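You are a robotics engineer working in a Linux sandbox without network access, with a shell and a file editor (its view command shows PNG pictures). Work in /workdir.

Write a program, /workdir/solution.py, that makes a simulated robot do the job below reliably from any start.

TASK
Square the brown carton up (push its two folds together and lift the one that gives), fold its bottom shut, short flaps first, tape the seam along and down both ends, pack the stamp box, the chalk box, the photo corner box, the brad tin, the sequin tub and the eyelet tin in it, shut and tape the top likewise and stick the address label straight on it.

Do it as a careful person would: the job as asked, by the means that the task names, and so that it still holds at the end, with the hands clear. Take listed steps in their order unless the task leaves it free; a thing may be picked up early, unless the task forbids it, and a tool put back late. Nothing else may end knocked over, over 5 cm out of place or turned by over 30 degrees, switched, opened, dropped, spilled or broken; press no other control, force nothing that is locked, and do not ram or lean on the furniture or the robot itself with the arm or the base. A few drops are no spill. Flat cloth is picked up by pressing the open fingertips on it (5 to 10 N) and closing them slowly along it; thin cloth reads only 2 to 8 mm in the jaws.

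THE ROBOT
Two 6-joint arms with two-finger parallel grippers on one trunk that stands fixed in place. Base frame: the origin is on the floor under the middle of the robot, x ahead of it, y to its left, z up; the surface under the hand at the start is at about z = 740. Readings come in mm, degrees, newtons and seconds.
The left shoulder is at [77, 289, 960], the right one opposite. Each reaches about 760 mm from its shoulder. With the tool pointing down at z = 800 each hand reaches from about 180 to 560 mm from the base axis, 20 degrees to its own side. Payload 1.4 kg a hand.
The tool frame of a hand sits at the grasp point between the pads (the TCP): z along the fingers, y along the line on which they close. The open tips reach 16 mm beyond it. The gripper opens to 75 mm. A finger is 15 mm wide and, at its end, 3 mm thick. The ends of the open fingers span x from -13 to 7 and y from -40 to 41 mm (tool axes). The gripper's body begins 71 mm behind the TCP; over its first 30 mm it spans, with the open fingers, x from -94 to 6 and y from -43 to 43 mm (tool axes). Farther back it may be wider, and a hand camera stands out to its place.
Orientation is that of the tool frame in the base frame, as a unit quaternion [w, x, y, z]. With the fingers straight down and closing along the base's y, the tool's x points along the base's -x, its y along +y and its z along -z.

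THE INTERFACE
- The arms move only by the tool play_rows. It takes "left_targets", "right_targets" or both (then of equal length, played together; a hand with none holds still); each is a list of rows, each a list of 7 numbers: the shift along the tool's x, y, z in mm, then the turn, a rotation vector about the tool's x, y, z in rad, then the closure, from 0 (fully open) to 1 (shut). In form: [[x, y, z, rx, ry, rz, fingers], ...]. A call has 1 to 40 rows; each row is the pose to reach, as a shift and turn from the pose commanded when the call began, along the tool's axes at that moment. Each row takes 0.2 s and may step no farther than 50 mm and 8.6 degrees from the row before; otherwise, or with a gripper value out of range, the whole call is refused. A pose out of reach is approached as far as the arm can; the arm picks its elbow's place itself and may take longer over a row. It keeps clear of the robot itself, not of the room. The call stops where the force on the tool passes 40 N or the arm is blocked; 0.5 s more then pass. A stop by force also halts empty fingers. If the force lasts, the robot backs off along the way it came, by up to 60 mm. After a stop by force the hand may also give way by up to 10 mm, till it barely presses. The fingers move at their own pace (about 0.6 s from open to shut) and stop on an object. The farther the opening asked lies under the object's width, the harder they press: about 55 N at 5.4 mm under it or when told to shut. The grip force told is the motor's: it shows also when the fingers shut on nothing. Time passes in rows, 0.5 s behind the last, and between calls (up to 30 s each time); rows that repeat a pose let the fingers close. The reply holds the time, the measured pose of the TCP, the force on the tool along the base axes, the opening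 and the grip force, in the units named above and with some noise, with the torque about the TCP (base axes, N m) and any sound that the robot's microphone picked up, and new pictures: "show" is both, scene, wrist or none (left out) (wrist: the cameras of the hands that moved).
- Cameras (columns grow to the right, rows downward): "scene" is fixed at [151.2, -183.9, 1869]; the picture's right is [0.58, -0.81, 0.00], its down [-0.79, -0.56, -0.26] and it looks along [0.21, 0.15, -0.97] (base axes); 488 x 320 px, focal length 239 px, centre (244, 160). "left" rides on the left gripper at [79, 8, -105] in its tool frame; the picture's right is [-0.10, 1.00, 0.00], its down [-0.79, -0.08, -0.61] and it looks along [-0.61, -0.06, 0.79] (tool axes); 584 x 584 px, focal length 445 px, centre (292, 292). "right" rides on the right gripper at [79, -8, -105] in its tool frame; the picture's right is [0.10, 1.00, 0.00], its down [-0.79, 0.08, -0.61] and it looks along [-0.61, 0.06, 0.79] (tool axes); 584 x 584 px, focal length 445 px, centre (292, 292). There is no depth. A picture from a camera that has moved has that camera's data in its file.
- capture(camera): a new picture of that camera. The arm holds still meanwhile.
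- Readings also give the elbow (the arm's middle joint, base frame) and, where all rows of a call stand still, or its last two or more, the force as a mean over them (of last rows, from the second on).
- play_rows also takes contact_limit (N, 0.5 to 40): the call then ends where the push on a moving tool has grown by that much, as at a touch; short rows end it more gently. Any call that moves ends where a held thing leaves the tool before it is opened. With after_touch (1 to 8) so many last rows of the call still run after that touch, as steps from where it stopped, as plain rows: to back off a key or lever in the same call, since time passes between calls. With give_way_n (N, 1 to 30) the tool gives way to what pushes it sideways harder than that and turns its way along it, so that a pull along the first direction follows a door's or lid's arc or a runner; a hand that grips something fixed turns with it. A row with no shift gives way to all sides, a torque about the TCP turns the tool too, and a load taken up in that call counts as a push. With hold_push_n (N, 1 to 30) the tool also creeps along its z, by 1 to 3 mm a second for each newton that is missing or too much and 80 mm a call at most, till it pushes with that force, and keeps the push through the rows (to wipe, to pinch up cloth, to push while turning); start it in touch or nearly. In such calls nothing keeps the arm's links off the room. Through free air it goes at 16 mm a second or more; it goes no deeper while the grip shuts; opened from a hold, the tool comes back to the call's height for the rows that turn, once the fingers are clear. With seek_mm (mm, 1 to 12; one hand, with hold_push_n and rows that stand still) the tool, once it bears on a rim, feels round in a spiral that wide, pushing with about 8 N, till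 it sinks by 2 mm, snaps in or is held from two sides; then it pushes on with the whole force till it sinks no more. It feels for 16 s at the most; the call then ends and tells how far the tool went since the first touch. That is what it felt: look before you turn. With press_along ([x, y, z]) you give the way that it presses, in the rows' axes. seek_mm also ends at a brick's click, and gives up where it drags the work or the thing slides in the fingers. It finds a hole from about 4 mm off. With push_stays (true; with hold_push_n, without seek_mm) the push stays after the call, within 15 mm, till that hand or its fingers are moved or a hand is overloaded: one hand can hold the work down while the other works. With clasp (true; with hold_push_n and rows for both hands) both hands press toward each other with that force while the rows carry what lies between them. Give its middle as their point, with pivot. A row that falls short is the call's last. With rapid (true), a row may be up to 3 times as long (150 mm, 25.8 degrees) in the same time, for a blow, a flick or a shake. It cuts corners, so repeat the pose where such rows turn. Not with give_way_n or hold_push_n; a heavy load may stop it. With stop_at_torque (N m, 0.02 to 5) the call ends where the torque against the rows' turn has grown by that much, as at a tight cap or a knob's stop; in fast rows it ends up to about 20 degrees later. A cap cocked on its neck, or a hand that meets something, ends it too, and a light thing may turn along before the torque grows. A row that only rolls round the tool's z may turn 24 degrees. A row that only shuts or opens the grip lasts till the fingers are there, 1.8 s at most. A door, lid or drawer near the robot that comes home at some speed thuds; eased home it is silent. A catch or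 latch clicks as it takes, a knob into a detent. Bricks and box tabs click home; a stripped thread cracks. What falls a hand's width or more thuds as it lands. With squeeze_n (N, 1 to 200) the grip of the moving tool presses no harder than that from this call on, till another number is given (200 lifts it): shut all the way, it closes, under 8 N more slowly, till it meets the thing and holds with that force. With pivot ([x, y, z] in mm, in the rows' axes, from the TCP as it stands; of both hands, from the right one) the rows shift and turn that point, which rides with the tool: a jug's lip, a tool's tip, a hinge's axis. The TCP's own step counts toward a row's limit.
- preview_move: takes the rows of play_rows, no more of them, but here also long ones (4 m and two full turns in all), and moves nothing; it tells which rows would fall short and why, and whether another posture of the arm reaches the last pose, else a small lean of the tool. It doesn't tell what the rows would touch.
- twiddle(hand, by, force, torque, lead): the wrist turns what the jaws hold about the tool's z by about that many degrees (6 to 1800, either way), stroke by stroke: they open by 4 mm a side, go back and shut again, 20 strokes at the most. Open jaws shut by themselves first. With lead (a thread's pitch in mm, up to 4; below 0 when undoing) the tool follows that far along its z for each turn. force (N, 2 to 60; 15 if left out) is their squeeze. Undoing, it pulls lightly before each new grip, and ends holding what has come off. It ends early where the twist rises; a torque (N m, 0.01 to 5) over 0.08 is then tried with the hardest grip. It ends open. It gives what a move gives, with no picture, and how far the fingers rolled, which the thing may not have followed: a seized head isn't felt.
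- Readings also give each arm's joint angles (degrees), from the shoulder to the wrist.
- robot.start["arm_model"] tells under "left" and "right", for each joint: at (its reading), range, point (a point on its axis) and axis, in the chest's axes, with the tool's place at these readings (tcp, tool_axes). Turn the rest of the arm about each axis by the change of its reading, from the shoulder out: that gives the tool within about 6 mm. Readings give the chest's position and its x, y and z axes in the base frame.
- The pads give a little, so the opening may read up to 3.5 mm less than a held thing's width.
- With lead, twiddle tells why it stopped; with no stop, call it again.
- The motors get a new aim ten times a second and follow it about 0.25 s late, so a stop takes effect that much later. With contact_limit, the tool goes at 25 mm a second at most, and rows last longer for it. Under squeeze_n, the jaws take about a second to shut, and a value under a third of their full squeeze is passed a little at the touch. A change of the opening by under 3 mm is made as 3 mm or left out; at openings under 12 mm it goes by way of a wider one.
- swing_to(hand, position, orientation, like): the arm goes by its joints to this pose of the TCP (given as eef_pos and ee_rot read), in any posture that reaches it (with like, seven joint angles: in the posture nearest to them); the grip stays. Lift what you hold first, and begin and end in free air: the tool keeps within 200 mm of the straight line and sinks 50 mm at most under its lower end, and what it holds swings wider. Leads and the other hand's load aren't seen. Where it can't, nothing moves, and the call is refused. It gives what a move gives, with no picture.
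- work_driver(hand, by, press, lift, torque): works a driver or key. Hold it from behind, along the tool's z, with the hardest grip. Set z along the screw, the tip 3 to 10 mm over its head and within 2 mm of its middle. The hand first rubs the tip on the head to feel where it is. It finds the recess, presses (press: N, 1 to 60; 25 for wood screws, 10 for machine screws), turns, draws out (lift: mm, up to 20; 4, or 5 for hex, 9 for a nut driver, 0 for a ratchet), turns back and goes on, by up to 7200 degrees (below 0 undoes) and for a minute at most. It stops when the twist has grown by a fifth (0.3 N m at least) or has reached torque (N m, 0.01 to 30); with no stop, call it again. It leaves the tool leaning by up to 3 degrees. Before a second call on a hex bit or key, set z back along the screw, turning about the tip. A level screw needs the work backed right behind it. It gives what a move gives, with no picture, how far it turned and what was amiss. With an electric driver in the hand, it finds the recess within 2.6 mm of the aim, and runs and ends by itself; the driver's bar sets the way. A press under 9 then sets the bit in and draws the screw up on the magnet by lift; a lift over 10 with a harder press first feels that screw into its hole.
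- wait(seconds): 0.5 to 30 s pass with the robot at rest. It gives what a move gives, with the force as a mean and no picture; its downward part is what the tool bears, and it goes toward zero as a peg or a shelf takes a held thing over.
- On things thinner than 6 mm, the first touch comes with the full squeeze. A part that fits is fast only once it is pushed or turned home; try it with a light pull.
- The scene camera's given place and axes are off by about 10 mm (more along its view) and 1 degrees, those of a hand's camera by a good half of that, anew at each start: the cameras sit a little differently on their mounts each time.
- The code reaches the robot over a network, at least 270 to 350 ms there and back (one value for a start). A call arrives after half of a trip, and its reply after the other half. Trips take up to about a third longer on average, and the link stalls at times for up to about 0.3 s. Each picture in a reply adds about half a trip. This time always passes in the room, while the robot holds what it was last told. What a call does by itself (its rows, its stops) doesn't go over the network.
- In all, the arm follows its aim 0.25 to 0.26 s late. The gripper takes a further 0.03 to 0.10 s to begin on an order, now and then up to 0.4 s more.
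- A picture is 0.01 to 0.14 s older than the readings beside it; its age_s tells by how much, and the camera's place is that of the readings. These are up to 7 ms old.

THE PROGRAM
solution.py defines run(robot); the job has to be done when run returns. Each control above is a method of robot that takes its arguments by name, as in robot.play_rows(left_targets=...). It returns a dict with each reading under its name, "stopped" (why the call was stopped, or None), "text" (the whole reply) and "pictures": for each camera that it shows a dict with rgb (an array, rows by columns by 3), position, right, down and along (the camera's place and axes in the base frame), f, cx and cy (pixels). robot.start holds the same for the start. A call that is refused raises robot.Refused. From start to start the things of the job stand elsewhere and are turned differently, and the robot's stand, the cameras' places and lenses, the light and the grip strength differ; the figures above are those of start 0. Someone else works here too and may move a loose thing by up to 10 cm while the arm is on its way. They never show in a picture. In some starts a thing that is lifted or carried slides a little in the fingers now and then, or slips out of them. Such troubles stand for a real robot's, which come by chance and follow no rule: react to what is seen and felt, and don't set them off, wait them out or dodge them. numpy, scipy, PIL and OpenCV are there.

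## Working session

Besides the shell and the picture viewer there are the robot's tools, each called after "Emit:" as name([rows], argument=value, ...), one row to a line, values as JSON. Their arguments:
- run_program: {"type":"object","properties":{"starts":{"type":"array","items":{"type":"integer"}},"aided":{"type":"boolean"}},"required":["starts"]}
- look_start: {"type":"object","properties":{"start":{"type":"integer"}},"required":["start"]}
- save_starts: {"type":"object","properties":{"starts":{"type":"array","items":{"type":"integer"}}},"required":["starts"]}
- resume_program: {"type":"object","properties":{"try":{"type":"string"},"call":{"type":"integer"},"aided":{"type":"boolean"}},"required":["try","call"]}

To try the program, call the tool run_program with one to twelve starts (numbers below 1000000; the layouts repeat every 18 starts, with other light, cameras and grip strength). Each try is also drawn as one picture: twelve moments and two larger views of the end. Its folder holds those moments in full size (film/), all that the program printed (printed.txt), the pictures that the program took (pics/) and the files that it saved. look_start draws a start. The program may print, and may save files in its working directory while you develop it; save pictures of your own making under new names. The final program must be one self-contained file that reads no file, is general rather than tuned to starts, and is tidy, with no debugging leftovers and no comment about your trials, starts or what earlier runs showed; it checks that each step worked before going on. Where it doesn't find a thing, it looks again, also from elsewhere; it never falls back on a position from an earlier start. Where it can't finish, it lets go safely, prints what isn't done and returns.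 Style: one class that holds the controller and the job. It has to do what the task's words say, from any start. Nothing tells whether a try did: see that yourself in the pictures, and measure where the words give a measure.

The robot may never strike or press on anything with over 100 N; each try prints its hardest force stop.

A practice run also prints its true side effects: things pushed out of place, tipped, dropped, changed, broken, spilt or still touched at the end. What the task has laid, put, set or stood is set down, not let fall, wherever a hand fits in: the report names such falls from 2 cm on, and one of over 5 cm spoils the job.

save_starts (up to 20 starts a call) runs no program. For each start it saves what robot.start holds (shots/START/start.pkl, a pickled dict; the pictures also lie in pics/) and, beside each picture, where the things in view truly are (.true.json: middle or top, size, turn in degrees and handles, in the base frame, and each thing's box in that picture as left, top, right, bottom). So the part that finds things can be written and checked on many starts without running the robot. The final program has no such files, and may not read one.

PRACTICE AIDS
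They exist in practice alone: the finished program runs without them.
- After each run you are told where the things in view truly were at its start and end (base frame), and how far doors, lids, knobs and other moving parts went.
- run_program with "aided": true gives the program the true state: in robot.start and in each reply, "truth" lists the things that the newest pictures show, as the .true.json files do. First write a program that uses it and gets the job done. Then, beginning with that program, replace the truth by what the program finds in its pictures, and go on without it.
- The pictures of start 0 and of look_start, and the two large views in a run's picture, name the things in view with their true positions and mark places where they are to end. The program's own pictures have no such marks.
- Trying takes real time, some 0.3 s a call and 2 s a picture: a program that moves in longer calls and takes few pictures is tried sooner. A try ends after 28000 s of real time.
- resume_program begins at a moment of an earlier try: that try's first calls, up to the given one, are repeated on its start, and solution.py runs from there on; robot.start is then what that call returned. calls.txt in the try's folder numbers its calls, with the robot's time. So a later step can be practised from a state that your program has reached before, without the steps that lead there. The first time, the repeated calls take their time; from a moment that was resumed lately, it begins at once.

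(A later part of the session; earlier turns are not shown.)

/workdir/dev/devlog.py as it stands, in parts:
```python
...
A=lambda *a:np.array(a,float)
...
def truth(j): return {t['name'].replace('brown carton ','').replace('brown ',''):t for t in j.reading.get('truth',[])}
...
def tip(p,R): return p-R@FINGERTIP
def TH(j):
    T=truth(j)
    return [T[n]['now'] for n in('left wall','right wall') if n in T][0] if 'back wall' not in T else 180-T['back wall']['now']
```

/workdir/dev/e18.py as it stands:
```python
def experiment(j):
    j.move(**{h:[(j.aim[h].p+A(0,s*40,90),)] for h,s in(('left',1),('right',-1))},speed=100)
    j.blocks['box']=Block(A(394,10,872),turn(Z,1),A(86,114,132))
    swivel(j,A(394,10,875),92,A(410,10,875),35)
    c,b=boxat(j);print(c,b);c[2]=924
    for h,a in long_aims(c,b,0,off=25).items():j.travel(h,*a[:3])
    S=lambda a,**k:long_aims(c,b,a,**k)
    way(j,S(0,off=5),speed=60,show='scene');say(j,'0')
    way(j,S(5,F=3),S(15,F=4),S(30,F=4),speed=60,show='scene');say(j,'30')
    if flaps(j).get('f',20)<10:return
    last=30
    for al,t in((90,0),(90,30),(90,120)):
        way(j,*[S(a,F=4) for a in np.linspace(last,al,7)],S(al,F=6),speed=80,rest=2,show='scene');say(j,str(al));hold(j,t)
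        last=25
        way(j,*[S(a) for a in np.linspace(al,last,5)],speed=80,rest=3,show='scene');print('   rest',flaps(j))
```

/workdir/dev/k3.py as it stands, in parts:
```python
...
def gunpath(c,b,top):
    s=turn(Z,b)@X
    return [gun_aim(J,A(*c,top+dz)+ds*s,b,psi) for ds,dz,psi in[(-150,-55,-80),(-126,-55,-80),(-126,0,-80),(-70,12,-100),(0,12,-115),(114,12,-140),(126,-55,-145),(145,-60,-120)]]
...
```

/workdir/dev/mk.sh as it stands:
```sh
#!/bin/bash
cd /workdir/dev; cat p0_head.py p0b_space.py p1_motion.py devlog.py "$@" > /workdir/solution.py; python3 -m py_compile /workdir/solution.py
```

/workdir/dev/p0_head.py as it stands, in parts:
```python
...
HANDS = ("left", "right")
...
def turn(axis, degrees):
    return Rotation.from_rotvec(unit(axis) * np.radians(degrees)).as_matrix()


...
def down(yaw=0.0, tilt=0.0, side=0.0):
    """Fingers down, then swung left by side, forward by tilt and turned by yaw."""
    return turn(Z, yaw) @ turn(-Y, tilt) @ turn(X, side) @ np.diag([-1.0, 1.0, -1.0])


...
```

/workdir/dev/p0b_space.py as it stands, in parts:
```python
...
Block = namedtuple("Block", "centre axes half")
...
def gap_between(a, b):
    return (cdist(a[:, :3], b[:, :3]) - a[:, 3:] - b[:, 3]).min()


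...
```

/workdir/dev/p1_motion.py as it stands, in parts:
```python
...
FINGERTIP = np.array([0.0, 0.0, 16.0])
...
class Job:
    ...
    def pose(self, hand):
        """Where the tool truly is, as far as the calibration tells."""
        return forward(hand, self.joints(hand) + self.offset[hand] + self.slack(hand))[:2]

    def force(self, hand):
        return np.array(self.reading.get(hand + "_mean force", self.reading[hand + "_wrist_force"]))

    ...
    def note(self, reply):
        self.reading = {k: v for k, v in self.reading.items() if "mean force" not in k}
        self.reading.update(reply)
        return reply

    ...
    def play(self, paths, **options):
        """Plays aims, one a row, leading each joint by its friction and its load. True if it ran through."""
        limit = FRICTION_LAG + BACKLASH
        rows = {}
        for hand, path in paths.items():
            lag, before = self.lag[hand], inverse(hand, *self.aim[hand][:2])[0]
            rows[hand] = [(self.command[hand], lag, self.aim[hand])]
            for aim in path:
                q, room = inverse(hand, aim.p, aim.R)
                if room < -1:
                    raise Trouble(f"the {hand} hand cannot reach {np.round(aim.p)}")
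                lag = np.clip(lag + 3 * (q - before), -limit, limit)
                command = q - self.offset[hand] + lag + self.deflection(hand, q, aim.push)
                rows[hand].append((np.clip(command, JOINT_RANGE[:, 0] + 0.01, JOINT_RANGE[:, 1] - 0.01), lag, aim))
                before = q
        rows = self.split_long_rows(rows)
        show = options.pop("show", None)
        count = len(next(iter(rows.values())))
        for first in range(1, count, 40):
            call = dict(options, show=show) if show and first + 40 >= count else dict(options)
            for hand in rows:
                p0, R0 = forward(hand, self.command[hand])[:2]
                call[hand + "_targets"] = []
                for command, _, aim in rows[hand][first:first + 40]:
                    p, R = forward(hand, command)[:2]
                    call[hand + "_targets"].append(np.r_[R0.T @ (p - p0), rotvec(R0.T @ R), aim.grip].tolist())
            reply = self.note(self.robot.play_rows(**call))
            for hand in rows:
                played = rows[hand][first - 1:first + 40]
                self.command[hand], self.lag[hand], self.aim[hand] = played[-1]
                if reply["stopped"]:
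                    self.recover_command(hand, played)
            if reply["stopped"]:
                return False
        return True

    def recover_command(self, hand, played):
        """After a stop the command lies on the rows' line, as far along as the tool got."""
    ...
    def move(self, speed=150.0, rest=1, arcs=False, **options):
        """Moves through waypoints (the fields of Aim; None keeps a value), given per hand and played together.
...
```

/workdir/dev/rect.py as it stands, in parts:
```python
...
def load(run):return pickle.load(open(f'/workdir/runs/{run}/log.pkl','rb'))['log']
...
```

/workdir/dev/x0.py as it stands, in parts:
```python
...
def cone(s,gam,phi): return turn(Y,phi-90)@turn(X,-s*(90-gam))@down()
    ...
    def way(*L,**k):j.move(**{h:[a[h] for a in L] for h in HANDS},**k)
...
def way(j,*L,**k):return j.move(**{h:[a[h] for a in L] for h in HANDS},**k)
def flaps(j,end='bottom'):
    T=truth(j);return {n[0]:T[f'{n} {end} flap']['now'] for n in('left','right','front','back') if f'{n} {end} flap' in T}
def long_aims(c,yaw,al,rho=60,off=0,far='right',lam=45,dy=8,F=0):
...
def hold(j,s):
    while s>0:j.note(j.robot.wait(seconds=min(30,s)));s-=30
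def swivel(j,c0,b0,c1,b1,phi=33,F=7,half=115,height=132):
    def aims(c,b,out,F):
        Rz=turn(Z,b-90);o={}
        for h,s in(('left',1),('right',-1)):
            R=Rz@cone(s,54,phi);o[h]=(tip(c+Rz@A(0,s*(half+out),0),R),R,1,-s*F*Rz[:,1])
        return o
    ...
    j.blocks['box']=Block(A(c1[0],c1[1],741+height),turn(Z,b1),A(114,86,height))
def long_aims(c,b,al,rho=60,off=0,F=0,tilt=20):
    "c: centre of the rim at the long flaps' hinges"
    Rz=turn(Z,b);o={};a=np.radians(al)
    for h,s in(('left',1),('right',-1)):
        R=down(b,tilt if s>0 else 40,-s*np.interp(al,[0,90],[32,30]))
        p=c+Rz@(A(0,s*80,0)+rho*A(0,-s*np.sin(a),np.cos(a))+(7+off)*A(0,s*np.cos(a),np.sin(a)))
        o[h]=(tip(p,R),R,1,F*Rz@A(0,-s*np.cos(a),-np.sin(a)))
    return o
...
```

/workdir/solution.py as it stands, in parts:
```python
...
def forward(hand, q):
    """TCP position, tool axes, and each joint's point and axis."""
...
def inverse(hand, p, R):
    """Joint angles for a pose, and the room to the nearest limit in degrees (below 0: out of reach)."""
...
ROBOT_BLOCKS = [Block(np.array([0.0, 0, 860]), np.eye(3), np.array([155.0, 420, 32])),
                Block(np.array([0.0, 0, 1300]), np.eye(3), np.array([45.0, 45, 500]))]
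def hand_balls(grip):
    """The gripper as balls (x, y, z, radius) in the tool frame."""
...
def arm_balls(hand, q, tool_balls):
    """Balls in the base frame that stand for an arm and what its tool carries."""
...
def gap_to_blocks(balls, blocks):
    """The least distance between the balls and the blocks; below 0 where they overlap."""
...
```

Emit:
resume_program(try="043_start10", call=54, aided=true)

```text
start 10: the program ran to its end; ended at 436 s after 24 calls; force stops 0; side effects: none; picture: runs/046_start10/film.png
truly, at the start (base frame, mm): brown carton middle [425.0, 120.0, 743.0], turned -90.0 degrees; stamp box middle [292.0, -210.0, 756.0], turned -115.0 degrees; brown carton inside top [380.0, 120.0, 825.0], turned -90.0 degrees; chalk box middle [455.0, -221.0, 752.0], turned 52.0 degrees; photo corner box middle [447.0, -447.0, 757.0], turned -46.0 degrees; brad tin middle [598.0, -246.0, 752.0], turned -57.0 degrees; sequin tub middle [318.0, -399.0, 759.0], turned -71.0 degrees; eyelet tin middle [584.0, 459.0, 755.0], turned -74.0 degrees; address label middle [545.0, -358.0, 815.0], turned -90.0 degrees; brown carton left bottom flap middle [338.0, 150.0, 750.0], turned to 0.0 degrees (shut 90.0, open 0.0); brown carton front bottom flap middle [334.0, 120.0, 743.0], turned to 0.0 degrees (shut 90.0, open 0.0); brown carton left wall middle [425.0, 150.0, 750.0], turned to 2.0 degrees (shut 90.0, open 0.0); brown carton back bottom flap middle [334.0, -40.0, 753.0], turned to 0.0 degrees (shut 90.0, open 0.0); brown carton back wall middle [425.0, -40.0, 753.0], turned to 178.0 degrees (shut 90.0, open 0.0); brown carton left top flap middle [512.0, 150.0, 750.0], turned to 0.0 degrees (shut 90.0, open 0.0); brown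 carton front top flap middle [516.0, 120.0, 743.0], turned to 0.0 degrees (shut 90.0, open 0.0)
truly, at the end (base frame, mm): brown carton middle [314.0, 83.0, 873.0], turned -122.0 degrees; stamp box middle [292.0, -210.0, 756.0], turned -115.0 degrees; sequin tub middle [318.0, -399.0, 759.0], turned -71.0 degrees; eyelet tin middle [592.0, 478.0, 755.0], turned -83.0 degrees; brown carton front bottom flap middle [342.0, 66.0, 948.0], turned to 53.3 degrees (shut 90.0, open 0.0); brown carton back bottom flap middle [442.0, -1.0, 963.0], turned to 15.2 degrees (shut 90.0, open 0.0); brown carton right bottom flap middle [346.0, -23.0, 921.0], turned to 87.5 degrees (shut 90.0, open 0.0); brown carton left bottom flap middle [419.0, 99.0, 920.0], turned to 89.3 degrees (shut 90.0, open 0.0); brown carton back wall middle [451.0, -7.0, 873.0], turned to 91.5 degrees (shut 90.0, open 0.0); brown carton right wall middle [323.0, -57.0, 873.0], turned to 88.5 degrees (shut 90.0, open 0.0); brown carton left wall middle [442.0, 133.0, 873.0], turned to 88.5 degrees (shut 90.0, open 0.0); brown carton front top flap middle [314.0, 83.0, 782.0], turned to 0.9 degrees (shut 90.0, open 0.0); brown carton right top flap middle [323.0, -57.0, 786.0], turned to 0.0 degrees (shut 90.0, open 0.0); brown carton left top flap middle [441.0, 132.0, 786.0], turned to 0.9 degrees (shut 90.0, open 0.0); carton leaflet middle [744.0, 40.0, 873.0], turned -90.0 degrees
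truly, parts that move: brown carton left bottom flap turns from 90 (shut) to 0 (open) degrees: 0 at the start, 0 to 147 on the way, 89.3 at the end; brown carton front bottom flap turns from 90 (shut) to 0 (open) degrees: 0 at the start, -0.2 to 90.3 on the way, 53.3 at the end; brown carton left wall turns from 90 (shut) to 0 (open) degrees: 2 at the start, 2 to 92.3 on the way, 88.5 at the end; brown carton back bottom flap turns from 90 (shut) to 0 (open) degrees: 0 at the start, 0 to 31.2 on the way, 15.2 at the end; brown carton back wall turns from 90 (shut) to 0 (open) degrees: 178 at the start, 87.7 to 178 on the way, 91.5 at the end; brown carton left top flap turns from 90 (shut) to 0 (open) degrees: 0 at the start, 0 to 1.2 on the way, 0.9 at the end; brown carton front top flap turns from 90 (shut) to 0 (open) degrees: 0 at the start, -0.3 to 5.2 on the way, 0.9 at the end; brown carton right bottom flap turns from 90 (shut) to 0 (open) degrees: 80.4 at the start, 80.4 to 144.1 on the way, 87.5 at the end
state 0.0 /workdir/runs/043_start10/states.pkl
[6 swivelled] t=238 | l p[504.  91. 894.] e[-0.4  1.1 -1.7] er0.7 F[-10.   3.  -1.] w0 | r p[303. -48. 895.] e[ 0.2  3.9 -1.4] er1.0 F[ -4. -13.  -1.] w0
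      bB:0 bW:88 fB:-0 fT:0 lB:89 lT:1 lW:92 rB:87 rT:0 rW:92 carton[365.0, 77.0, 886.0] y-147.0 t91
  TEXT 8 right hand out of reach, approached as far as the arm can: row 2 (row 2: the arm would meet the robot's body; short by 12.0 mm and 3.0 degrees)
  TEXT 9 right hand out of reach, approached as far as the arm can: row 1 (row 1: the arm would meet the robot's body; short by 17.0 mm and 0.0 degrees)
[9 free] t=242 | l p[509.  89. 883.] e[-14.2 -13.5  -2.7] er1.7 F[-12.  -2.   1.] w0 | r p[302. -48. 891.] e[18.5 16.9  5. ] er0.7 F[-2.  0. 13.] w0
      bB:0 bW:90 fB:-0 fT:0 lB:89 lT:1 lW:90 rB:87 rT:0 rW:90 carton[369.0, 78.0, 873.0] y-147.0 t90
[413.7   9.2 873. ] 33.0
[12 0] t=258 | l p[340.  82. 995.] e[-14.8  -9.2  -2.2] er3.9 F[-5.  6. -3.] w0 | r p[483. -59. 996.] e[21.6 20.4  2. ] er5.1 F[10.  1.  3.] w0
      bB:0 bW:92 fB:-0 fT:0 lB:89 lT:1 lW:88 rB:87 rT:0 rW:88 carton[371.0, 79.0, 873.0] y-140.0 t90
[13 30] t=260 | l p[360.  51. 993.] e[-15.1 -10.1   1. ] er3.3 F[-8. 10. -2.] w0 | r p[476. -40. 994.] e[34.2  9.7  4.4] er5.4 F[13. -3.  5.] w0
      bB:13 bW:91 fB:21 fT:0 lB:89 lT:1 lW:89 rB:88 rT:0 rW:89 carton[368.0, 75.0, 873.0] y-136.0 t90
[14 90] t=263 | l p[372.  30. 941.] e[-22.   -0.1  -2.8] er4.3 F[-0.  4. 11.] w0 | r p[475.  -9. 962.] e[53.8  9.9 20.7] er9.6 F[ 3. -5.  9.] w0
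      bB:31 bW:91 fB:90 fT:5 lB:90 lT:1 lW:89 rB:90 rT:0 rW:89 carton[352.0, 82.0, 873.0] y-132.0 t90
   rest {'l': 89.8, 'r': 89.6, 'f': 48.3, 'b': 15.3}
[16 90] t=270 | l p[371.  29. 941.] e[-23.6  -0.9  -2.7] er4.5 F[ 1.  3. 13.] w0 | r p[464.  -7. 947.] e[42.1 11.9  5.9] er6.5 F[ 2. -4.  7.] w0
      bB:19 bW:92 fB:90 fT:2 lB:90 lT:1 lW:88 rB:90 rT:0 rW:88 carton[324.0, 82.0, 873.0] y-124.0 t90
   rest {'l': 89.5, 'r': 88.7, 'f': 53.0, 'b': 15.3}
[19 90] t=308 | l p[371.  29. 941.] e[-23.1  -1.4  -2.8] er4.4 F[ 1.  3. 12.] w0 | r p[458.  -6. 946.] e[36.4 13.   3.9] er5.0 F[ 2. -3.  6.] w0
      bB:17 bW:92 fB:90 fT:2 lB:90 lT:1 lW:89 rB:90 rT:0 rW:89 carton[317.0, 83.0, 873.0] y-122.0 t90
   rest {'l': 89.3, 'r': 87.5, 'f': 53.3, 'b': 15.2}
```

```bash
cd /workdir/dev; python3 - <<'EOF'
exec(open('/workdir/solution.py').read())
L=pickle.load(open('/workdir/runs/046_start10/log.pkl','rb'))['log']
for i in(8,9):
    n,kw,r=L[i];print(r['stopped']);print(r['text'][:900]);print(np.array(kw['right_targets']))
    w,x,y,z=r['right_ee_rot'];q=inverse('right',r['right_eef_pos'],Rotation.from_quat([x,y,z,w]).as_matrix())[0]
    B=arm_balls('right',q,hand_balls(1));print(forward('right',q)[2]);print([ (b.round(),round(gap_to_blocks(b[None],ROBOT_BLOCKS))) for b in B if gap_to_blocks(b[None],ROBOT_BLOCKS)<25])
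EOF
```

```text
None
time: 240.9
left_eef_pos: [504.3, 87.4, 882.4]
left_ee_rot: [0.277, 0.527, 0.668, -0.445]
left_wrist_force: [-12.4, 0.0, -0.9]
left_moment: [0.14, -0.03, 0.08]
left_width: 0.0
left_grasp_force: 40.4
left_joint angles: [10.2, 51.2, 0.0, 65.8, 55.4, 26.9, -61.8]
left_elbow: [281.9, 260.1, 1125.1]
right_eef_pos: [301.8, -47.6, 889.0]
right_ee_rot: [0.515, 0.243, 0.822, 0.024]
right_wrist_force: [-3.5, 0.5, 12.1]
right_moment: [0.4, 1.97, 0.73]
right_width: 0.0
right_grasp_force: 41.9
right_joint angles: [67.0, 9.8, 0.0, 129.3, 23.9, 150.8, 89.9]
right_elbow: [84.9, -239.8, 1220.0]
right hand out of reach, approached as far as the arm can: row 2 (row 2: the arm would meet the robot's body; short by 12.0 mm and 3.0 degrees)
left joints allow a turn about the tool's z of: [50.0, -190.0]
right joints allow a turn about the tool's z of: [20.0, 0.0]
chest position: [0.2, 0.1, 960.1]
chest axes: [
[[  1.4 -11.8  -0.8   0.    0.   -0.1   1. ]
 [  2.3 -23.6  -1.9   0.    0.   -0.1   1. ]
 [ -2.5 -33.1  -6.5   0.1   0.   -0.1   1. ]
 [ -6.3 -37.2 -10.7   0.1   0.   -0.1   1. ]
 [ -6.3 -37.2 -10.7   0.1   0.   -0.1   1. ]]
[[  60.  -300.   960. ]
 [  67.8 -281.6  960. ]
 [  85.4 -240.4 1220.2]
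 [ 166.2  -51.  1074.5]
 [ 174.6  -31.2 1003.7]
 [ 174.6  -31.2 1003.7]]
[(array([182.,  -3., 908.,   9.]), 23), (array([175.,   5., 891.,   9.]), 11), (array([173.,  21., 875.,  15.]), 3), (array([167.,   7., 870.,  15.]), -3)]
None
time: 242.0
left_eef_pos: [509.1, 87.9, 883.7]
left_ee_rot: [0.272, 0.525, 0.664, -0.457]
left_wrist_force: [-12.3, -1.5, 0.6]
left_moment: [0.11, -0.09, 0.05]
left_width: 0.0
left_grasp_force: 40.3
left_joint angles: [9.8, 54.6, 0.0, 59.8, 60.9, 25.8, -63.9]
left_elbow: [292.0, 260.2, 1113.1]
right_eef_pos: [301.9, -47.1, 889.0]
right_ee_rot: [0.516, 0.241, 0.822, 0.025]
right_wrist_force: [-2.5, 0.3, 12.8]
right_moment: [0.38, 2.02, 0.82]
right_width: 0.0
right_grasp_force: 42.7
right_joint angles: [66.9, 9.8, 0.0, 129.4, 23.6, 150.8, 89.5]
right_elbow: [84.9, -239.8, 1220.0]
right hand out of reach, approached as far as the arm can: row 1 (row 1: the arm would meet the robot's body; short by 17.0 mm and 0.0 degrees)
left joints allow a turn about the tool's z of: [50.0, -190.0]
right joints allow a turn about the tool's z of: [20.0, 0.0]
chest position: [0.2, 0.1, 960.1]
chest axes: [
[[ -0.4 -12.6  -9.5  -0.   -0.    0.    1. ]
 [ -0.4 -12.6  -9.5  -0.   -0.    0.    1. ]]
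[[  60.  -300.   960. ]
 [  67.8 -281.6  960. ]
 [  85.3 -240.6 1220.2]
 [ 165.8  -51.5 1074. ]
 [ 174.4  -31.2 1003.4]
 [ 174.4  -31.2 1003.4]]
[(array([182.,  -3., 908.,   9.]), 22), (array([175.,   5., 891.,   9.]), 11), (array([173.,  21., 875.,  15.]), 3), (array([167.,   7., 870.,  15.]), -3)]
```

```bash
cd /workdir/dev; python3 - <<'EOF'
s=open('p1_motion.py').read()
s=s.replace("""                if room < -1:
                    raise""","""                if room < -1 or gap_to_blocks(arm_balls(hand, q, hand_balls(aim.grip)), ROBOT_BLOCKS) < 2:
                    raise""")
s=s.replace("""            reply = self.note(self.robot.play_rows(**call))
            for hand in rows:""","""            reply = self.note(self.robot.play_rows(**call))
            stopped = reply["stopped"] or "out of reach" in reply["text"]
            for hand in rows:""").replace("""                if reply["stopped"]:
                    self.recover_command(hand, played)
            if reply["stopped"]:""","""                if stopped:
                    self.recover_command(hand, played)
            if stopped:""")
open('p1_motion.py','w').write(s)
s=open('x0.py').read()
s=s.replace("R=Rz@cone(s,54,phi);o[h]","R=Rz@cone(s,54,phi if s>0 else 70);o[h]")
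open('x0.py','w').write(s)
s=open('e18.py').read()
s=s.replace("((90,0),(90,30),(90,120))","((90,8),)")
open('e18.py','w').write(s)
EOF
./mk.sh x0.py e18.py
```

```text
(no output)
```

Emit:
resume_program(try="043_start10", call=54, aided=true)

```text
start 10: the program ran to its end; ended at 274 s after 16 calls; force stops 0; side effects: swap carton front bottom is still touched; picture: runs/047_start10/film.png
truly, at the start (base frame, mm): brown carton middle [425.0, 120.0, 743.0], turned -90.0 degrees; stamp box middle [292.0, -210.0, 756.0], turned -115.0 degrees; brown carton inside top [380.0, 120.0, 825.0], turned -90.0 degrees; chalk box middle [455.0, -221.0, 752.0], turned 52.0 degrees; photo corner box middle [447.0, -447.0, 757.0], turned -46.0 degrees; brad tin middle [598.0, -246.0, 752.0], turned -57.0 degrees; sequin tub middle [318.0, -399.0, 759.0], turned -71.0 degrees; eyelet tin middle [584.0, 459.0, 755.0], turned -74.0 degrees; address label middle [545.0, -358.0, 815.0], turned -90.0 degrees; brown carton left bottom flap middle [338.0, 150.0, 750.0], turned to 0.0 degrees (shut 90.0, open 0.0); brown carton front bottom flap middle [334.0, 120.0, 743.0], turned to 0.0 degrees (shut 90.0, open 0.0); brown carton left wall middle [425.0, 150.0, 750.0], turned to 2.0 degrees (shut 90.0, open 0.0); brown carton back bottom flap middle [334.0, -40.0, 753.0], turned to 0.0 degrees (shut 90.0, open 0.0); brown carton back wall middle [425.0, -40.0, 753.0], turned to 178.0 degrees (shut 90.0, open 0.0); brown carton left top flap middle [512.0, 150.0, 750.0], turned to 0.0 degrees (shut 90.0, open 0.0); brown carton front top flap middle [516.0, 120.0, 743.0], turned to 0.0 degrees (shut 90.0, open 0.0)
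truly, at the end (base frame, mm): brown carton middle [348.0, 95.0, 871.0], turned -145.0 degrees; stamp box middle [292.0, -210.0, 756.0], turned -115.0 degrees; sequin tub middle [318.0, -399.0, 759.0], turned -71.0 degrees; eyelet tin middle [592.0, 478.0, 755.0], turned -83.0 degrees; brown carton back bottom flap middle [426.0, -22.0, 987.0], turned to 8.2 degrees (shut 90.0, open 0.0); brown carton front bottom flap middle [358.0, 82.0, 953.0], turned to 47.8 degrees (shut 90.0, open 0.0); brown carton right bottom flap middle [331.0, -7.0, 932.0], turned to 87.4 degrees (shut 90.0, open 0.0); brown carton back wall middle [438.0, -39.0, 898.0], turned to 91.5 degrees (shut 90.0, open 0.0); brown carton left bottom flap middle [446.0, 76.0, 931.0], turned to 89.1 degrees (shut 90.0, open 0.0); brown carton right wall middle [302.0, -36.0, 884.0], turned to 88.5 degrees (shut 90.0, open 0.0); brown carton left wall middle [485.0, 93.0, 884.0], turned to 88.5 degrees (shut 90.0, open 0.0); brown carton back top flap middle [447.0, -51.0, 808.0], turned to -0.1 degrees (shut 90.0, open 0.0); brown carton front top flap middle [357.0, 82.0, 781.0], turned to 1.8 degrees (shut 90.0, open 0.0); brown carton right top flap middle [310.0, -48.0, 798.0], turned to 0.0 degrees (shut 90.0, open 0.0); brown carton left top flap middle [492.0, 81.0, 798.0], turned to 1.0 degrees (shut 90.0, open 0.0); carton leaflet middle [744.0, 40.0, 873.0], turned -90.0 degrees
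truly, parts that move: brown carton left bottom flap turns from 90 (shut) to 0 (open) degrees: 0 at the start, 0 to 90.2 on the way, 89.1 at the end; brown carton front bottom flap turns from 90 (shut) to 0 (open) degrees: 0 at the start, -0.1 to 90.3 on the way, 47.8 at the end; brown carton left wall turns from 90 (shut) to 0 (open) degrees: 2 at the start, 2 to 92.3 on the way, 88.5 at the end; brown carton back bottom flap turns from 90 (shut) to 0 (open) degrees: 0 at the start, 0 to 13.7 on the way, 8.2 at the end; brown carton back wall turns from 90 (shut) to 0 (open) degrees: 178 at the start, 87.7 to 178 on the way, 91.5 at the end; brown carton left top flap turns from 90 (shut) to 0 (open) degrees: 0 at the start, 0 to 1.1 on the way, 1 at the end; brown carton front top flap turns from 90 (shut) to 0 (open) degrees: 0 at the start, 0 to 8.7 on the way, 1.8 at the end; brown carton right bottom flap turns from 90 (shut) to 0 (open) degrees: 87.5 at the start, 87.4 to 90.1 on the way, 87.4 at the end
state 0.0 /workdir/runs/046_start10/states.pkl
[6 swivelled] t=238 | l p[503.  89. 894.] e[-2.1 -0.8 -2. ] er0.5 F[-8.  2. -2.] w0 | r p[307. -55. 900.] e[ 0.2  1.7 -1.6] er0.6 F[ -7. -10.  -2.] w0
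      bB:0 bT:1 bW:88 fB:-0 fT:-0 lB:89 lT:1 lW:92 rB:88 rT:0 rW:92 carton[364.0, 73.0, 885.0] y-146.0 t90
[9 free] t=243 | l p[522. 104. 888.] e[-1.6  1.4  2.4] er0.1 F[-16.  -2.  -1.] w0 | r p[287. -70. 894.] e[-0.6  0.6  2.6] er0.6 F[ 4.  3. -0.] w0
      bB:0 bT:1 bW:88 fB:-0 fT:-0 lB:89 lT:1 lW:92 rB:87 rT:0 rW:92 carton[363.0, 72.0, 873.0] y-146.0 t90
[408.9   4.  873. ] 34.0
[12 0] t=256 | l p[347.  85. 991.] e[-1.4  0.1 -5.9] er0.9 F[-4.  5. -4.] w0 | r p[456. -84. 990.] e[-2.2  0.5 -4.1] er1.1 F[12. -0.  2.] w0
      bB:0 bT:1 bW:88 fB:-0 fT:-0 lB:89 lT:1 lW:92 rB:87 rT:0 rW:92 carton[363.0, 72.0, 873.0] y-146.0 t90
[13 30] t=258 | l p[368.  57. 989.] e[-1.   2.  -3.1] er0.7 F[-9. 10.  1.] w0 | r p[441. -66. 988.] e[  3.7 -11.9  -2. ] er2.0 F[11. -6.  6.] w0
      bB:14 bT:2 bW:89 fB:26 fT:0 lB:89 lT:1 lW:91 rB:87 rT:0 rW:91 carton[364.0, 74.0, 873.0] y-146.0 t90
[14 90] t=261 | l p[379.  39. 940.] e[-10.6  14.   -3.7] er4.0 F[-3.  6. 16.] w0 | r p[449. -56. 937.] e[ 31.6 -31.8  -4.6] er10.2 F[ 5. -7.  8.] w0
      bB:8 bT:-0 bW:88 fB:90 fT:9 lB:90 lT:1 lW:92 rB:90 rT:0 rW:92 carton[357.0, 84.0, 872.0] y-146.0 t90
   rest {'l': 89.1, 'r': 87.4, 'f': 47.8, 'b': 8.2}
```

```bash
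cd /workdir/dev; python3 - <<'EOF'
exec(open('/workdir/solution.py').read())
L=pickle.load(open('/workdir/runs/047_start10/log.pkl','rb'))['log']
for i in(12,13,14):
    print(i)
    for t in L[i][2]['truth']:
        if 'bottom' in t['name'] or (i==12 and 'carton' in t['name']):print('  ',{k:v for k,v in t.items() if k not in('box',)})
EOF
```

```text
12
   {'name': 'brown carton', 'centre': [363.0, 72.0, 873.0], 'size': [220.0, 101.0, 4.0], 'yaw': -146.0, 'tilt': 90, 'foot_top_z': [822.0, 923.0]}
   {'name': 'brown carton front bottom flap', 'centre': [363.0, 72.0, 964.0], 'handles': [[393.0, 92.0, 997.0]], 'moves': 'turns', 'axis': [0.83, 0.56, 0.0], 'pivot': [363.0, 72.0, 924.0], 'now': -0.1, 'shut_open': [90.0, 0.0]}
   {'name': 'brown carton back bottom flap', 'centre': [459.0, -61.0, 964.0], 'handles': [[430.0, -81.0, 997.0]], 'moves': 'turns', 'axis': [-0.83, -0.56, 0.0], 'pivot': [459.0, -61.0, 924.0], 'now': 0.0, 'shut_open': [90.0, 0.0]}
   {'name': 'brown carton back wall', 'centre': [459.0, -61.0, 873.0], 'moves': 'turns', 'axis': [0.0, 0.0, 1.0], 'pivot': [367.0, -121.0, 873.0], 'now': 88.3, 'shut_open': [90.0, 0.0]}
   {'name': 'brown carton right bottom flap', 'centre': [352.0, -34.0, 922.0], 'handles': [[363.0, 6.0, 923.0]], 'moves': 'turns', 'axis': [-0.59, 0.81, 0.0], 'pivot': [319.0, -57.0, 920.0], 'now': 87.4, 'shut_open': [90.0, 0.0]}
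   {'name': 'brown carton left bottom flap', 'centre': [471.0, 44.0, 920.0], 'handles': [[460.0, 5.0, 921.0]], 'moves': 'turns', 'axis': [0.59, -0.81, 0.0], 'pivot': [504.0, 68.0, 920.0], 'now': 89.2, 'shut_open': [90.0, 0.0]}
   {'name': 'brown carton right wall', 'centre': [319.0, -58.0, 873.0], 'moves': 'turns', 'axis': [0.0, 0.0, 1.0], 'pivot': [273.0, 8.0, 873.0], 'now': 91.7, 'shut_open': [90.0, 0.0]}
   {'name': 'brown carton left wall', 'centre': [504.0, 68.0, 873.0], 'moves': 'turns', 'axis': [0.0, 0.0, 1.0], 'pivot': [549.0, 2.0, 873.0], 'now': 91.7, 'shut_open': [90.0, 0.0]}
   {'name': 'brown carton front top flap', 'centre': [363.0, 72.0, 782.0], 'handles': [[363.0, 72.0, 749.0]], 'moves': 'turns', 'axis': [-0.83, -0.56, 0.0], 'pivot': [363.0, 72.0, 822.0], 'now': -0.0, 'shut_open': [90.0, 0.0]}
   {'name': 'brown carton back top flap', 'centre': [459.0, -60.0, 782.0], 'handles': [[458.0, -60.0, 749.0]], 'moves': 'turns', 'axis': [0.83, 0.56, 0.0], 'pivot': [459.0, -61.0, 822.0], 'now': 1.4, 'shut_open': [90.0, 0.0]}
   {'name': 'brown carton right top flap', 'centre': [319.0, -57.0, 786.0], 'handles': [[319.0, -57.0, 753.0]], 'moves': 'turns', 'axis': [0.59, -0.81, 0.0], 'pivot': [319.0, -57.0, 826.0], 'now': 0.0, 'shut_open': [90.0, 0.0]}
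   {'name': 'brown carton left top flap', 'centre': [503.0, 68.0, 786.0], 'handles': [[503.0, 67.0, 753.0]], 'moves': 'turns', 'axis': [-0.59, 0.81, 0.0], 'pivot': [504.0, 68.0, 826.0], 'now': 1.1, 'shut_open': [90.0, 0.0]}
   {'name': 'carton leaflet', 'centre': [744.0, 40.0, 873.0], 'size': [420.0, 193.0, 265.0], 'yaw': -90.0, 'tilt': 0, 'foot_top_z': [740.0, 1005.0]}
13
   {'name': 'brown carton front bottom flap', 'centre': [374.0, 59.0, 960.0], 'handles': [[412.0, 67.0, 989.0]], 'moves': 'turns', 'axis': [0.83, 0.56, 0.0], 'pivot': [364.0, 74.0, 924.0], 'now': 26.0, 'shut_open': [90.0, 0.0]}
   {'name': 'brown carton back bottom flap', 'centre': [453.0, -52.0, 963.0], 'handles': [[419.0, -66.0, 994.0]], 'moves': 'turns', 'axis': [-0.83, -0.56, 0.0], 'pivot': [458.0, -60.0, 924.0], 'now': 13.7, 'shut_open': [90.0, 0.0]}
   {'name': 'brown carton right bottom flap', 'centre': [352.0, -32.0, 922.0], 'handles': [[363.0, 7.0, 923.0]], 'moves': 'turns', 'axis': [-0.58, 0.82, 0.0], 'pivot': [319.0, -56.0, 920.0], 'now': 87.4, 'shut_open': [90.0, 0.0]}
   {'name': 'brown carton left bottom flap', 'centre': [471.0, 46.0, 920.0], 'handles': [[459.0, 7.0, 921.0]], 'moves': 'turns', 'axis': [0.58, -0.82, 0.0], 'pivot': [504.0, 70.0, 920.0], 'now': 89.2, 'shut_open': [90.0, 0.0]}
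14
   {'name': 'brown carton front bottom flap', 'centre': [380.0, 51.0, 923.0], 'handles': [[427.0, 44.0, 923.0]], 'moves': 'turns', 'axis': [0.83, 0.56, 0.0], 'pivot': [357.0, 84.0, 923.0], 'now': 90.3, 'shut_open': [90.0, 0.0]}
   {'name': 'brown carton back bottom flap', 'centre': [450.0, -42.0, 964.0], 'handles': [[418.0, -58.0, 996.0]], 'moves': 'turns', 'axis': [-0.83, -0.56, 0.0], 'pivot': [454.0, -48.0, 924.0], 'now': 8.5, 'shut_open': [90.0, 0.0]}
   {'name': 'brown carton right bottom flap', 'centre': [346.0, -20.0, 919.0], 'handles': [[356.0, 20.0, 919.0]], 'moves': 'turns', 'axis': [-0.59, 0.81, 0.0], 'pivot': [313.0, -44.0, 919.0], 'now': 90.1, 'shut_open': [90.0, 0.0]}
   {'name': 'brown carton left bottom flap', 'centre': [465.0, 57.0, 919.0], 'handles': [[454.0, 17.0, 919.0]], 'moves': 'turns', 'axis': [0.59, -0.81, 0.0], 'pivot': [498.0, 81.0, 919.0], 'now': 90.2, 'shut_open': [90.0, 0.0]}
```

```bash
cd /workdir/dev; cat > e19.py <<'EOF'
def experiment(j):
    c,b=A(409,4,924),34
    S=lambda a,**k:long_aims(c,b,a,rho=66,**k)
    def rep(h,a):
        n=turn(Z,b)@Y*(1 if h=='left' else -1);p,R=j.pose(h);e=p+R@FINGERTIP-(j.aim[h].p+j.aim[h].R@FINGERTIP);T=truth(j);F=j.force(h)
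        print(h[0],a,'e_out %.1f e_z %.1f F_out %.1f Fz %.1f'%(e@n,e[2],F@n,F[2]),flaps(j),T['carton']['centre'],T['carton']['yaw'],TH(j))
    way(j,S(0,off=-2),speed=30,show='scene');rep('left',0);rep('right',0)
    for a in(10,20,30,45,60,90):
        j.move(left=[S(a,F=2.5)['left']],speed=40,rest=3,show='scene');rep('left',a)
    j.move(left=[S(90,F=6)['left']],speed=40)
    for a in(10,20,30,45,60,75,90):
        j.move(right=[S(a,F=2.5)['right']],speed=40,rest=3,show='scene');rep('right',a)
EOF
./mk.sh x0.py e19.py
```

```text
(no output)
```

Emit:
resume_program(try="047_start10", call=66, aided=true)

```text
start 10: the program ran to its end; ended at 288 s after 15 calls; force stops 0; side effects: swap carton back bottom is still touched; swap carton front bottom is still touched; picture: runs/048_start10/film.png
truly, at the start (base frame, mm): brown carton middle [425.0, 120.0, 743.0], turned -90.0 degrees; stamp box middle [292.0, -210.0, 756.0], turned -115.0 degrees; brown carton inside top [380.0, 120.0, 825.0], turned -90.0 degrees; chalk box middle [455.0, -221.0, 752.0], turned 52.0 degrees; photo corner box middle [447.0, -447.0, 757.0], turned -46.0 degrees; brad tin middle [598.0, -246.0, 752.0], turned -57.0 degrees; sequin tub middle [318.0, -399.0, 759.0], turned -71.0 degrees; eyelet tin middle [584.0, 459.0, 755.0], turned -74.0 degrees; address label middle [545.0, -358.0, 815.0], turned -90.0 degrees; brown carton left bottom flap middle [338.0, 150.0, 750.0], turned to 0.0 degrees (shut 90.0, open 0.0); brown carton front bottom flap middle [334.0, 120.0, 743.0], turned to 0.0 degrees (shut 90.0, open 0.0); brown carton left wall middle [425.0, 150.0, 750.0], turned to 2.0 degrees (shut 90.0, open 0.0); brown carton back bottom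 flap middle [334.0, -40.0, 753.0], turned to 0.0 degrees (shut 90.0, open 0.0); brown carton back wall middle [425.0, -40.0, 753.0], turned to 178.0 degrees (shut 90.0, open 0.0); brown carton left top flap middle [512.0, 150.0, 750.0], turned to 0.0 degrees (shut 90.0, open 0.0); brown carton front top flap middle [516.0, 120.0, 743.0], turned to 0.0 degrees (shut 90.0, open 0.0)
truly, at the end (base frame, mm): brown carton middle [387.0, 44.0, 873.0], turned -143.0 degrees; stamp box middle [292.0, -210.0, 756.0], turned -115.0 degrees; brown carton inside top [437.0, -21.0, 918.0], turned -143.0 degrees; photo corner box middle [447.0, -447.0, 757.0], turned -46.0 degrees; sequin tub middle [318.0, -399.0, 759.0], turned -71.0 degrees; eyelet tin middle [592.0, 478.0, 755.0], turned -83.0 degrees; brown carton back bottom flap middle [466.0, -53.0, 934.0], turned to 74.9 degrees (shut 90.0, open 0.0); brown carton right bottom flap middle [381.0, -62.0, 921.0], turned to 88.4 degrees (shut 90.0, open 0.0); brown carton front bottom flap middle [388.0, 43.0, 965.0], turned to 1.5 degrees (shut 90.0, open 0.0); brown carton left bottom flap middle [496.0, 22.0, 920.0], turned to 89.3 degrees (shut 90.0, open 0.0); brown carton back wall middle [490.0, -84.0, 873.0], turned to 88.6 degrees (shut 90.0, open 0.0); brown carton right wall middle [350.0, -88.0, 873.0], turned to 91.4 degrees (shut 90.0, open 0.0); brown carton front top flap middle [388.0, 44.0, 782.0], turned to 0.4 degrees (shut 90.0, open 0.0); brown carton left wall middle [528.0, 47.0, 873.0], turned to 91.4 degrees (shut 90.0, open 0.0); brown carton right top flap middle [349.0, -87.0, 786.0], turned to 0.0 degrees (shut 90.0, open 0.0); brown carton back top flap middle [488.0, -82.0, 782.0], turned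 to 2.8 degrees (shut 90.0, open 0.0)
truly, parts that move: brown carton left bottom flap turns from 90 (shut) to 0 (open) degrees: 0 at the start, 0 to 89.4 on the way, 89.3 at the end; brown carton front bottom flap turns from 90 (shut) to 0 (open) degrees: 0 at the start, -0.1 to 11.7 on the way, 1.5 at the end; brown carton left wall turns from 90 (shut) to 0 (open) degrees: 2 at the start, 2 to 92.3 on the way, 91.4 at the end; brown carton back bottom flap turns from 90 (shut) to 0 (open) degrees: 0 at the start, 0 to 74.9 on the way, 74.9 at the end; brown carton back wall turns from 90 (shut) to 0 (open) degrees: 178 at the start, 87.7 to 178 on the way, 88.6 at the end; brown carton left top flap turns from 90 (shut) to 0 (open) degrees: 0 at the start, 0 to 1.1 on the way, 1 at the end; brown carton front top flap turns from 90 (shut) to 0 (open) degrees: 0 at the start, -2.7 to 2.8 on the way, 0.4 at the end; brown carton right bottom flap turns from 90 (shut) to 0 (open) degrees: 87.5 at the start, 87.3 to 88.4 on the way, 88.4 at the end
state 0.0 /workdir/runs/047_start10/states.pkl
l 0 e_out -0.1 e_z -3.8 F_out 7.1 Fz -4.4 {'l': 89.2, 'r': 87.4, 'f': -0.1, 'b': 0.0} [363.0, 72.0, 873.0] -146.0 91.6
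r 0 e_out -0.5 e_z -7.4 F_out 2.3 Fz -2.0 {'l': 89.2, 'r': 87.4, 'f': -0.1, 'b': 0.0} [363.0, 72.0, 873.0] -146.0 91.6
l 10 e_out -1.7 e_z -3.1 F_out 9.4 Fz -4.1 {'l': 89.2, 'r': 87.4, 'f': 4.0, 'b': 1.8} [365.0, 69.0, 875.0] -145.0 91.0
l 20 e_out 1.6 e_z -3.3 F_out 10.9 Fz -3.4 {'l': 89.2, 'r': 87.4, 'f': 8.0, 'b': 3.8} [368.0, 66.0, 873.0] -145.0 90.4
l 30 e_out 4.5 e_z -2.1 F_out 12.0 Fz -0.8 {'l': 89.2, 'r': 87.4, 'f': 11.7, 'b': 5.7} [371.0, 62.0, 873.0] -144.0 89.9
l 45 e_out 14.1 e_z -10.6 F_out 12.2 Fz -0.2 {'l': 89.2, 'r': 87.4, 'f': 10.0, 'b': 8.7} [377.0, 55.0, 873.0] -143.0 88.8
l 60 e_out 20.3 e_z -11.9 F_out 13.8 Fz 1.3 {'l': 89.2, 'r': 87.4, 'f': 9.4, 'b': 11.2} [383.0, 49.0, 873.0] -143.0 88.5
l 90 e_out 36.4 e_z -22.7 F_out 5.5 Fz 6.5 {'l': 89.1, 'r': 87.3, 'f': 3.8, 'b': 9.5} [384.0, 48.0, 873.0] -143.0 88.7
r 10 e_out 20.9 e_z -7.2 F_out 11.0 Fz 3.3 {'l': 89.1, 'r': 87.3, 'f': 7.7, 'b': 12.4} [382.0, 51.0, 873.0] -143.0 90.0
r 20 e_out 26.8 e_z -5.0 F_out 11.7 Fz 3.7 {'l': 89.1, 'r': 87.3, 'f': 8.8, 'b': 15.3} [381.0, 52.0, 873.0] -143.0 91.8
r 30 e_out 28.6 e_z -5.0 F_out 11.5 Fz 3.6 {'l': 89.1, 'r': 87.3, 'f': 8.8, 'b': 25.2} [381.0, 53.0, 873.0] -143.0 91.9
r 45 e_out 29.6 e_z -5.4 F_out 10.9 Fz 4.2 {'l': 89.1, 'r': 87.3, 'f': 8.7, 'b': 42.3} [381.0, 53.0, 873.0] -143.0 92.1
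r 60 e_out 32.6 e_z -5.4 F_out 10.5 Fz 4.2 {'l': 89.1, 'r': 87.3, 'f': 7.6, 'b': 57.4} [380.0, 54.0, 873.0] -143.0 92.1
r 75 e_out 24.8 e_z -1.9 F_out 8.0 Fz 4.7 {'l': 89.3, 'r': 88.2, 'f': 7.4, 'b': 74.7} [380.0, 53.0, 873.0] -143.0 92.1
r 90 e_out 5.6 e_z 0.2 F_out 1.9 Fz 4.8 {'l': 89.3, 'r': 88.4, 'f': 1.5, 'b': 74.9} [387.0, 44.0, 873.0] -143.0 91.4
```

```bash
cd /workdir/dev; python3 - <<'EOF'
s=open('x0.py').read()
s=s.replace("def long_aims(c,b,al,rho=60,off=0,F=0,tilt=20):","def long_aims(c,b,al,rho=60,off=0,F=0,tilt=25,dn=0):")
s=s.replace("p=c+Rz@(A(0,s*80,0)+rho*A(0,-s*np.sin(a),np.cos(a))+(7+off)*A(0,s*np.cos(a),np.sin(a)))\n        o[h]=(tip(p,R),R,1,F*Rz@A(0,-s*np.cos(a),-np.sin(a)))","p=c+Rz@(A(0,s*82,0)+rho*A(0,-s*np.sin(a),np.cos(a))+(4+off)*A(0,s*np.cos(a),np.sin(a)))\n        o[h]=(tip(p,R),R,1,F*Rz@A(0,-s*np.cos(a),-np.sin(a))-dn*Z)")
s=s.replace("R=down(b,tilt if s>0 else 40,-s*np.interp(al,[0,90],[32,30]))","R=down(b,tilt if s>0 else 40,-s*np.interp(al,[0,90],[40,30]))")
open('x0.py','w').write(s)
EOF
cat > e19.py <<'EOF'
def experiment(j):
    c,b=A(411,5,924),34
    S=lambda a,**k:long_aims(c,b,a,rho=68,**k)
    def rep(a):
        o=f'{a}:'
        for h in HANDS:
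            n=turn(Z,b)@Y*(1 if h=='left' else -1);p,R=j.pose(h);e=p+R@FINGERTIP-(j.aim[h].p+j.aim[h].R@FINGERTIP);F=j.force(h)
            o+=' e %.0f %.0f F %.0f %.0f |'%(e@n,e[2],F@n,F[2])
        T=truth(j);print(o,flaps(j),T['carton']['centre'],T['carton']['yaw'],T['carton']['tilt'],TH(j))
    way(j,S(0,off=0),speed=30,show='scene');rep(0)
    way(j,S(5,F=4,dn=1),speed=30,show='scene');rep(5)
    for a in(12,20,30,45,60,75,90):
        way(j,S(a,F=7,dn=2.5),speed=40,rest=2,show='scene');rep(a)
    hold(j,10)
    way(j,S(70,F=3),S(45),S(30),speed=60,show='scene');rep('rest')
EOF
./mk.sh x0.py e19.py
```

```text
(no output)
```

Emit:
resume_program(try="047_start10", call=66, aided=true)

```text
start 10: the program ran to its end; ended at 288 s after 11 calls; force stops 0; side effects: none; picture: runs/049_start10/film.png
truly, at the start (base frame, mm): brown carton middle [425.0, 120.0, 743.0], turned -90.0 degrees; stamp box middle [292.0, -210.0, 756.0], turned -115.0 degrees; brown carton inside top [380.0, 120.0, 825.0], turned -90.0 degrees; chalk box middle [455.0, -221.0, 752.0], turned 52.0 degrees; photo corner box middle [447.0, -447.0, 757.0], turned -46.0 degrees; brad tin middle [598.0, -246.0, 752.0], turned -57.0 degrees; sequin tub middle [318.0, -399.0, 759.0], turned -71.0 degrees; eyelet tin middle [584.0, 459.0, 755.0], turned -74.0 degrees; address label middle [545.0, -358.0, 815.0], turned -90.0 degrees; brown carton left bottom flap middle [338.0, 150.0, 750.0], turned to 0.0 degrees (shut 90.0, open 0.0); brown carton front bottom flap middle [334.0, 120.0, 743.0], turned to 0.0 degrees (shut 90.0, open 0.0); brown carton left wall middle [425.0, 150.0, 750.0], turned to 2.0 degrees (shut 90.0, open 0.0); brown carton back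 bottom flap middle [334.0, -40.0, 753.0], turned to 0.0 degrees (shut 90.0, open 0.0); brown carton back wall middle [425.0, -40.0, 753.0], turned to 178.0 degrees (shut 90.0, open 0.0); brown carton left top flap middle [512.0, 150.0, 750.0], turned to 0.0 degrees (shut 90.0, open 0.0); brown carton front top flap middle [516.0, 120.0, 743.0], turned to 0.0 degrees (shut 90.0, open 0.0)
truly, at the end (base frame, mm): brown carton middle [368.0, 66.0, 873.0], turned -145.0 degrees; stamp box middle [292.0, -210.0, 756.0], turned -115.0 degrees; sequin tub middle [318.0, -399.0, 759.0], turned -71.0 degrees; eyelet tin middle [592.0, 478.0, 755.0], turned -83.0 degrees; brown carton back bottom flap middle [447.0, -38.0, 948.0], turned to 53.2 degrees (shut 90.0, open 0.0); brown carton front bottom flap middle [387.0, 40.0, 948.0], turned to 53.2 degrees (shut 90.0, open 0.0); brown carton left bottom flap middle [476.0, 41.0, 920.0], turned to 89.3 degrees (shut 90.0, open 0.0); brown carton back wall middle [466.0, -65.0, 873.0], turned to 88.4 degrees (shut 90.0, open 0.0); brown carton left wall middle [508.0, 66.0, 873.0], turned to 91.6 degrees (shut 90.0, open 0.0); brown carton front top flap middle [368.0, 66.0, 782.0], turned to -0.1 degrees (shut 90.0, open 0.0); brown carton back top flap middle [466.0, -64.0, 782.0], turned to 1.8 degrees (shut 90.0, open 0.0); brown carton right top flap middle [326.0, -64.0, 786.0], turned to 0.0 degrees (shut 90.0, open 0.0); brown carton left top flap middle [508.0, 65.0, 786.0], turned to 1.0 degrees (shut 90.0, open 0.0); carton leaflet middle [744.0, 40.0, 873.0], turned -90.0 degrees
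truly, parts that move: brown carton left bottom flap turns from 90 (shut) to 0 (open) degrees: 0 at the start, 0 to 89.3 on the way, 89.3 at the end; brown carton front bottom flap turns from 90 (shut) to 0 (open) degrees: 0 at the start, -0.1 to 90.3 on the way, 53.2 at the end; brown carton left wall turns from 90 (shut) to 0 (open) degrees: 2 at the start, 2 to 91.7 on the way, 91.6 at the end; brown carton back bottom flap turns from 90 (shut) to 0 (open) degrees: 0 at the start, 0 to 90.3 on the way, 53.2 at the end; brown carton back wall turns from 90 (shut) to 0 (open) degrees: 178 at the start, 88.3 to 178 on the way, 88.4 at the end; brown carton left top flap turns from 90 (shut) to 0 (open) degrees: 0 at the start, 0 to 1.1 on the way, 1 at the end; brown carton front top flap turns from 90 (shut) to 0 (open) degrees: 0 at the start, -9.4 to 0.8 on the way, -0.1 at the end; brown carton back top flap turns from 90 (shut) to 0 (open) degrees: 1.4 at the start, 1.1 to 11.3 on the way, 1.8 at the end
state 0.0 /workdir/runs/048_start10/states.pkl
0: e 1 -1 F -7 4 | e 1 -2 F -7 -4 | {'l': 89.2, 'f': -0.1, 'b': 0.0} [363.0, 72.0, 873.0] -146.0 90 91.7
5: e -2 -4 F 10 -3 | e -7 -9 F 8 2 | {'l': 89.2, 'f': 6.1, 'b': 6.7} [362.0, 74.0, 873.0] -146.0 90 91.1
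12: e -1 -8 F 12 -1 | e -5 -9 F 10 4 | {'l': 89.2, 'f': 12.8, 'b': 12.9} [362.0, 74.0, 873.0] -146.0 90 91.1
20: e 4 -13 F 13 -0 | e -1 -9 F 12 6 | {'l': 89.2, 'f': 18.7, 'b': 18.4} [362.0, 74.0, 873.0] -146.0 90 91.1
30: e 6 -14 F 13 1 | e -2 -11 F 10 6 | {'l': 89.2, 'f': 31.0, 'b': 32.5} [362.0, 74.0, 873.0] -146.0 90 91.1
45: e 7 -16 F 11 2 | e -2 -15 F 8 6 | {'l': 89.2, 'f': 51.9, 'b': 53.5} [362.0, 74.0, 873.0] -146.0 90 91.0
60: e 11 -18 F 9 4 | e 1 -18 F 6 6 | {'l': 89.2, 'f': 73.0, 'b': 73.2} [362.0, 74.0, 873.0] -146.0 90 91.0
75: e 11 -17 F 9 6 | e -3 -18 F 2 7 | {'f': 90.3, 'b': 90.3} [365.0, 69.0, 873.0] -146.0 90 91.0
90: e 6 -2 F 8 12 | e 0 -2 F 2 10 | {'f': 90.3, 'b': 90.3} [370.0, 62.0, 872.0] -146.0 90 91.0
rest: e 2 -2 F -7 2 | e 1 -2 F -4 -4 | {'l': 89.3, 'f': 53.2, 'b': 53.2} [368.0, 66.0, 873.0] -145.0 90 91.6
```

```bash
cd /workdir/dev; cat > k4.py <<'EOF'
exec(open('k3.py').read().split("if __name__")[0])
c=(415,-1);b=35;top=926;s=turn(Z,b)@X
G=[arm_balls('left',inverse('left',*a[:2])[0],gunb) for a in gunpath(c,b,top)]
for d in(20,30,40):
  for t in(35,50,60):
    R=down(b+d,t);o=[]
    for ds in(60,80):
        q,r=inverse('right',tip(A(*c,top)+ds*s,R),R);B=arm_balls('right',q,hand_balls(0));o.append((round(r),[round(gap_between(B,x)) for x in G[:4]],round(gap_to_blocks(B[B[:,3]>9.5],[Block(A(*c,top-50),turn(Z,b),A(114,84,50))]))))
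    print(d,t,o)
EOF
python3 k4.py
```

```text
20 35 [(33, [28, 23, -19, -25], 9), (24, [8, 18, -16, -26], 9)]
20 50 [(66, [13, 6, -15, -16], 5), (57, [20, 9, -11, -15], 5)]
20 60 [(63, [1, -8, -9, -23], -22), (69, [5, -1, -10, -23], -22)]
30 35 [(30, [24, 24, -13, -15], 9), (21, [3, 21, -14, -17], 9)]
30 50 [(60, [24, 16, -3, 0], 5), (51, [28, 19, -4, -1], 5)]
30 60 [(59, [14, 10, 4, -3], -22), (59, [19, 12, 4, -3], -22)]
40 35 [(25, [15, 26, -6, -9], 9), (16, [-3, 13, -12, -7], 9)]
40 50 [(52, [35, 27, 6, 13], 7), (43, [35, 30, 4, 8], 7)]
40 60 [(49, [29, 24, 16, 14], -3), (49, [32, 26, 13, 18], -3)]
```

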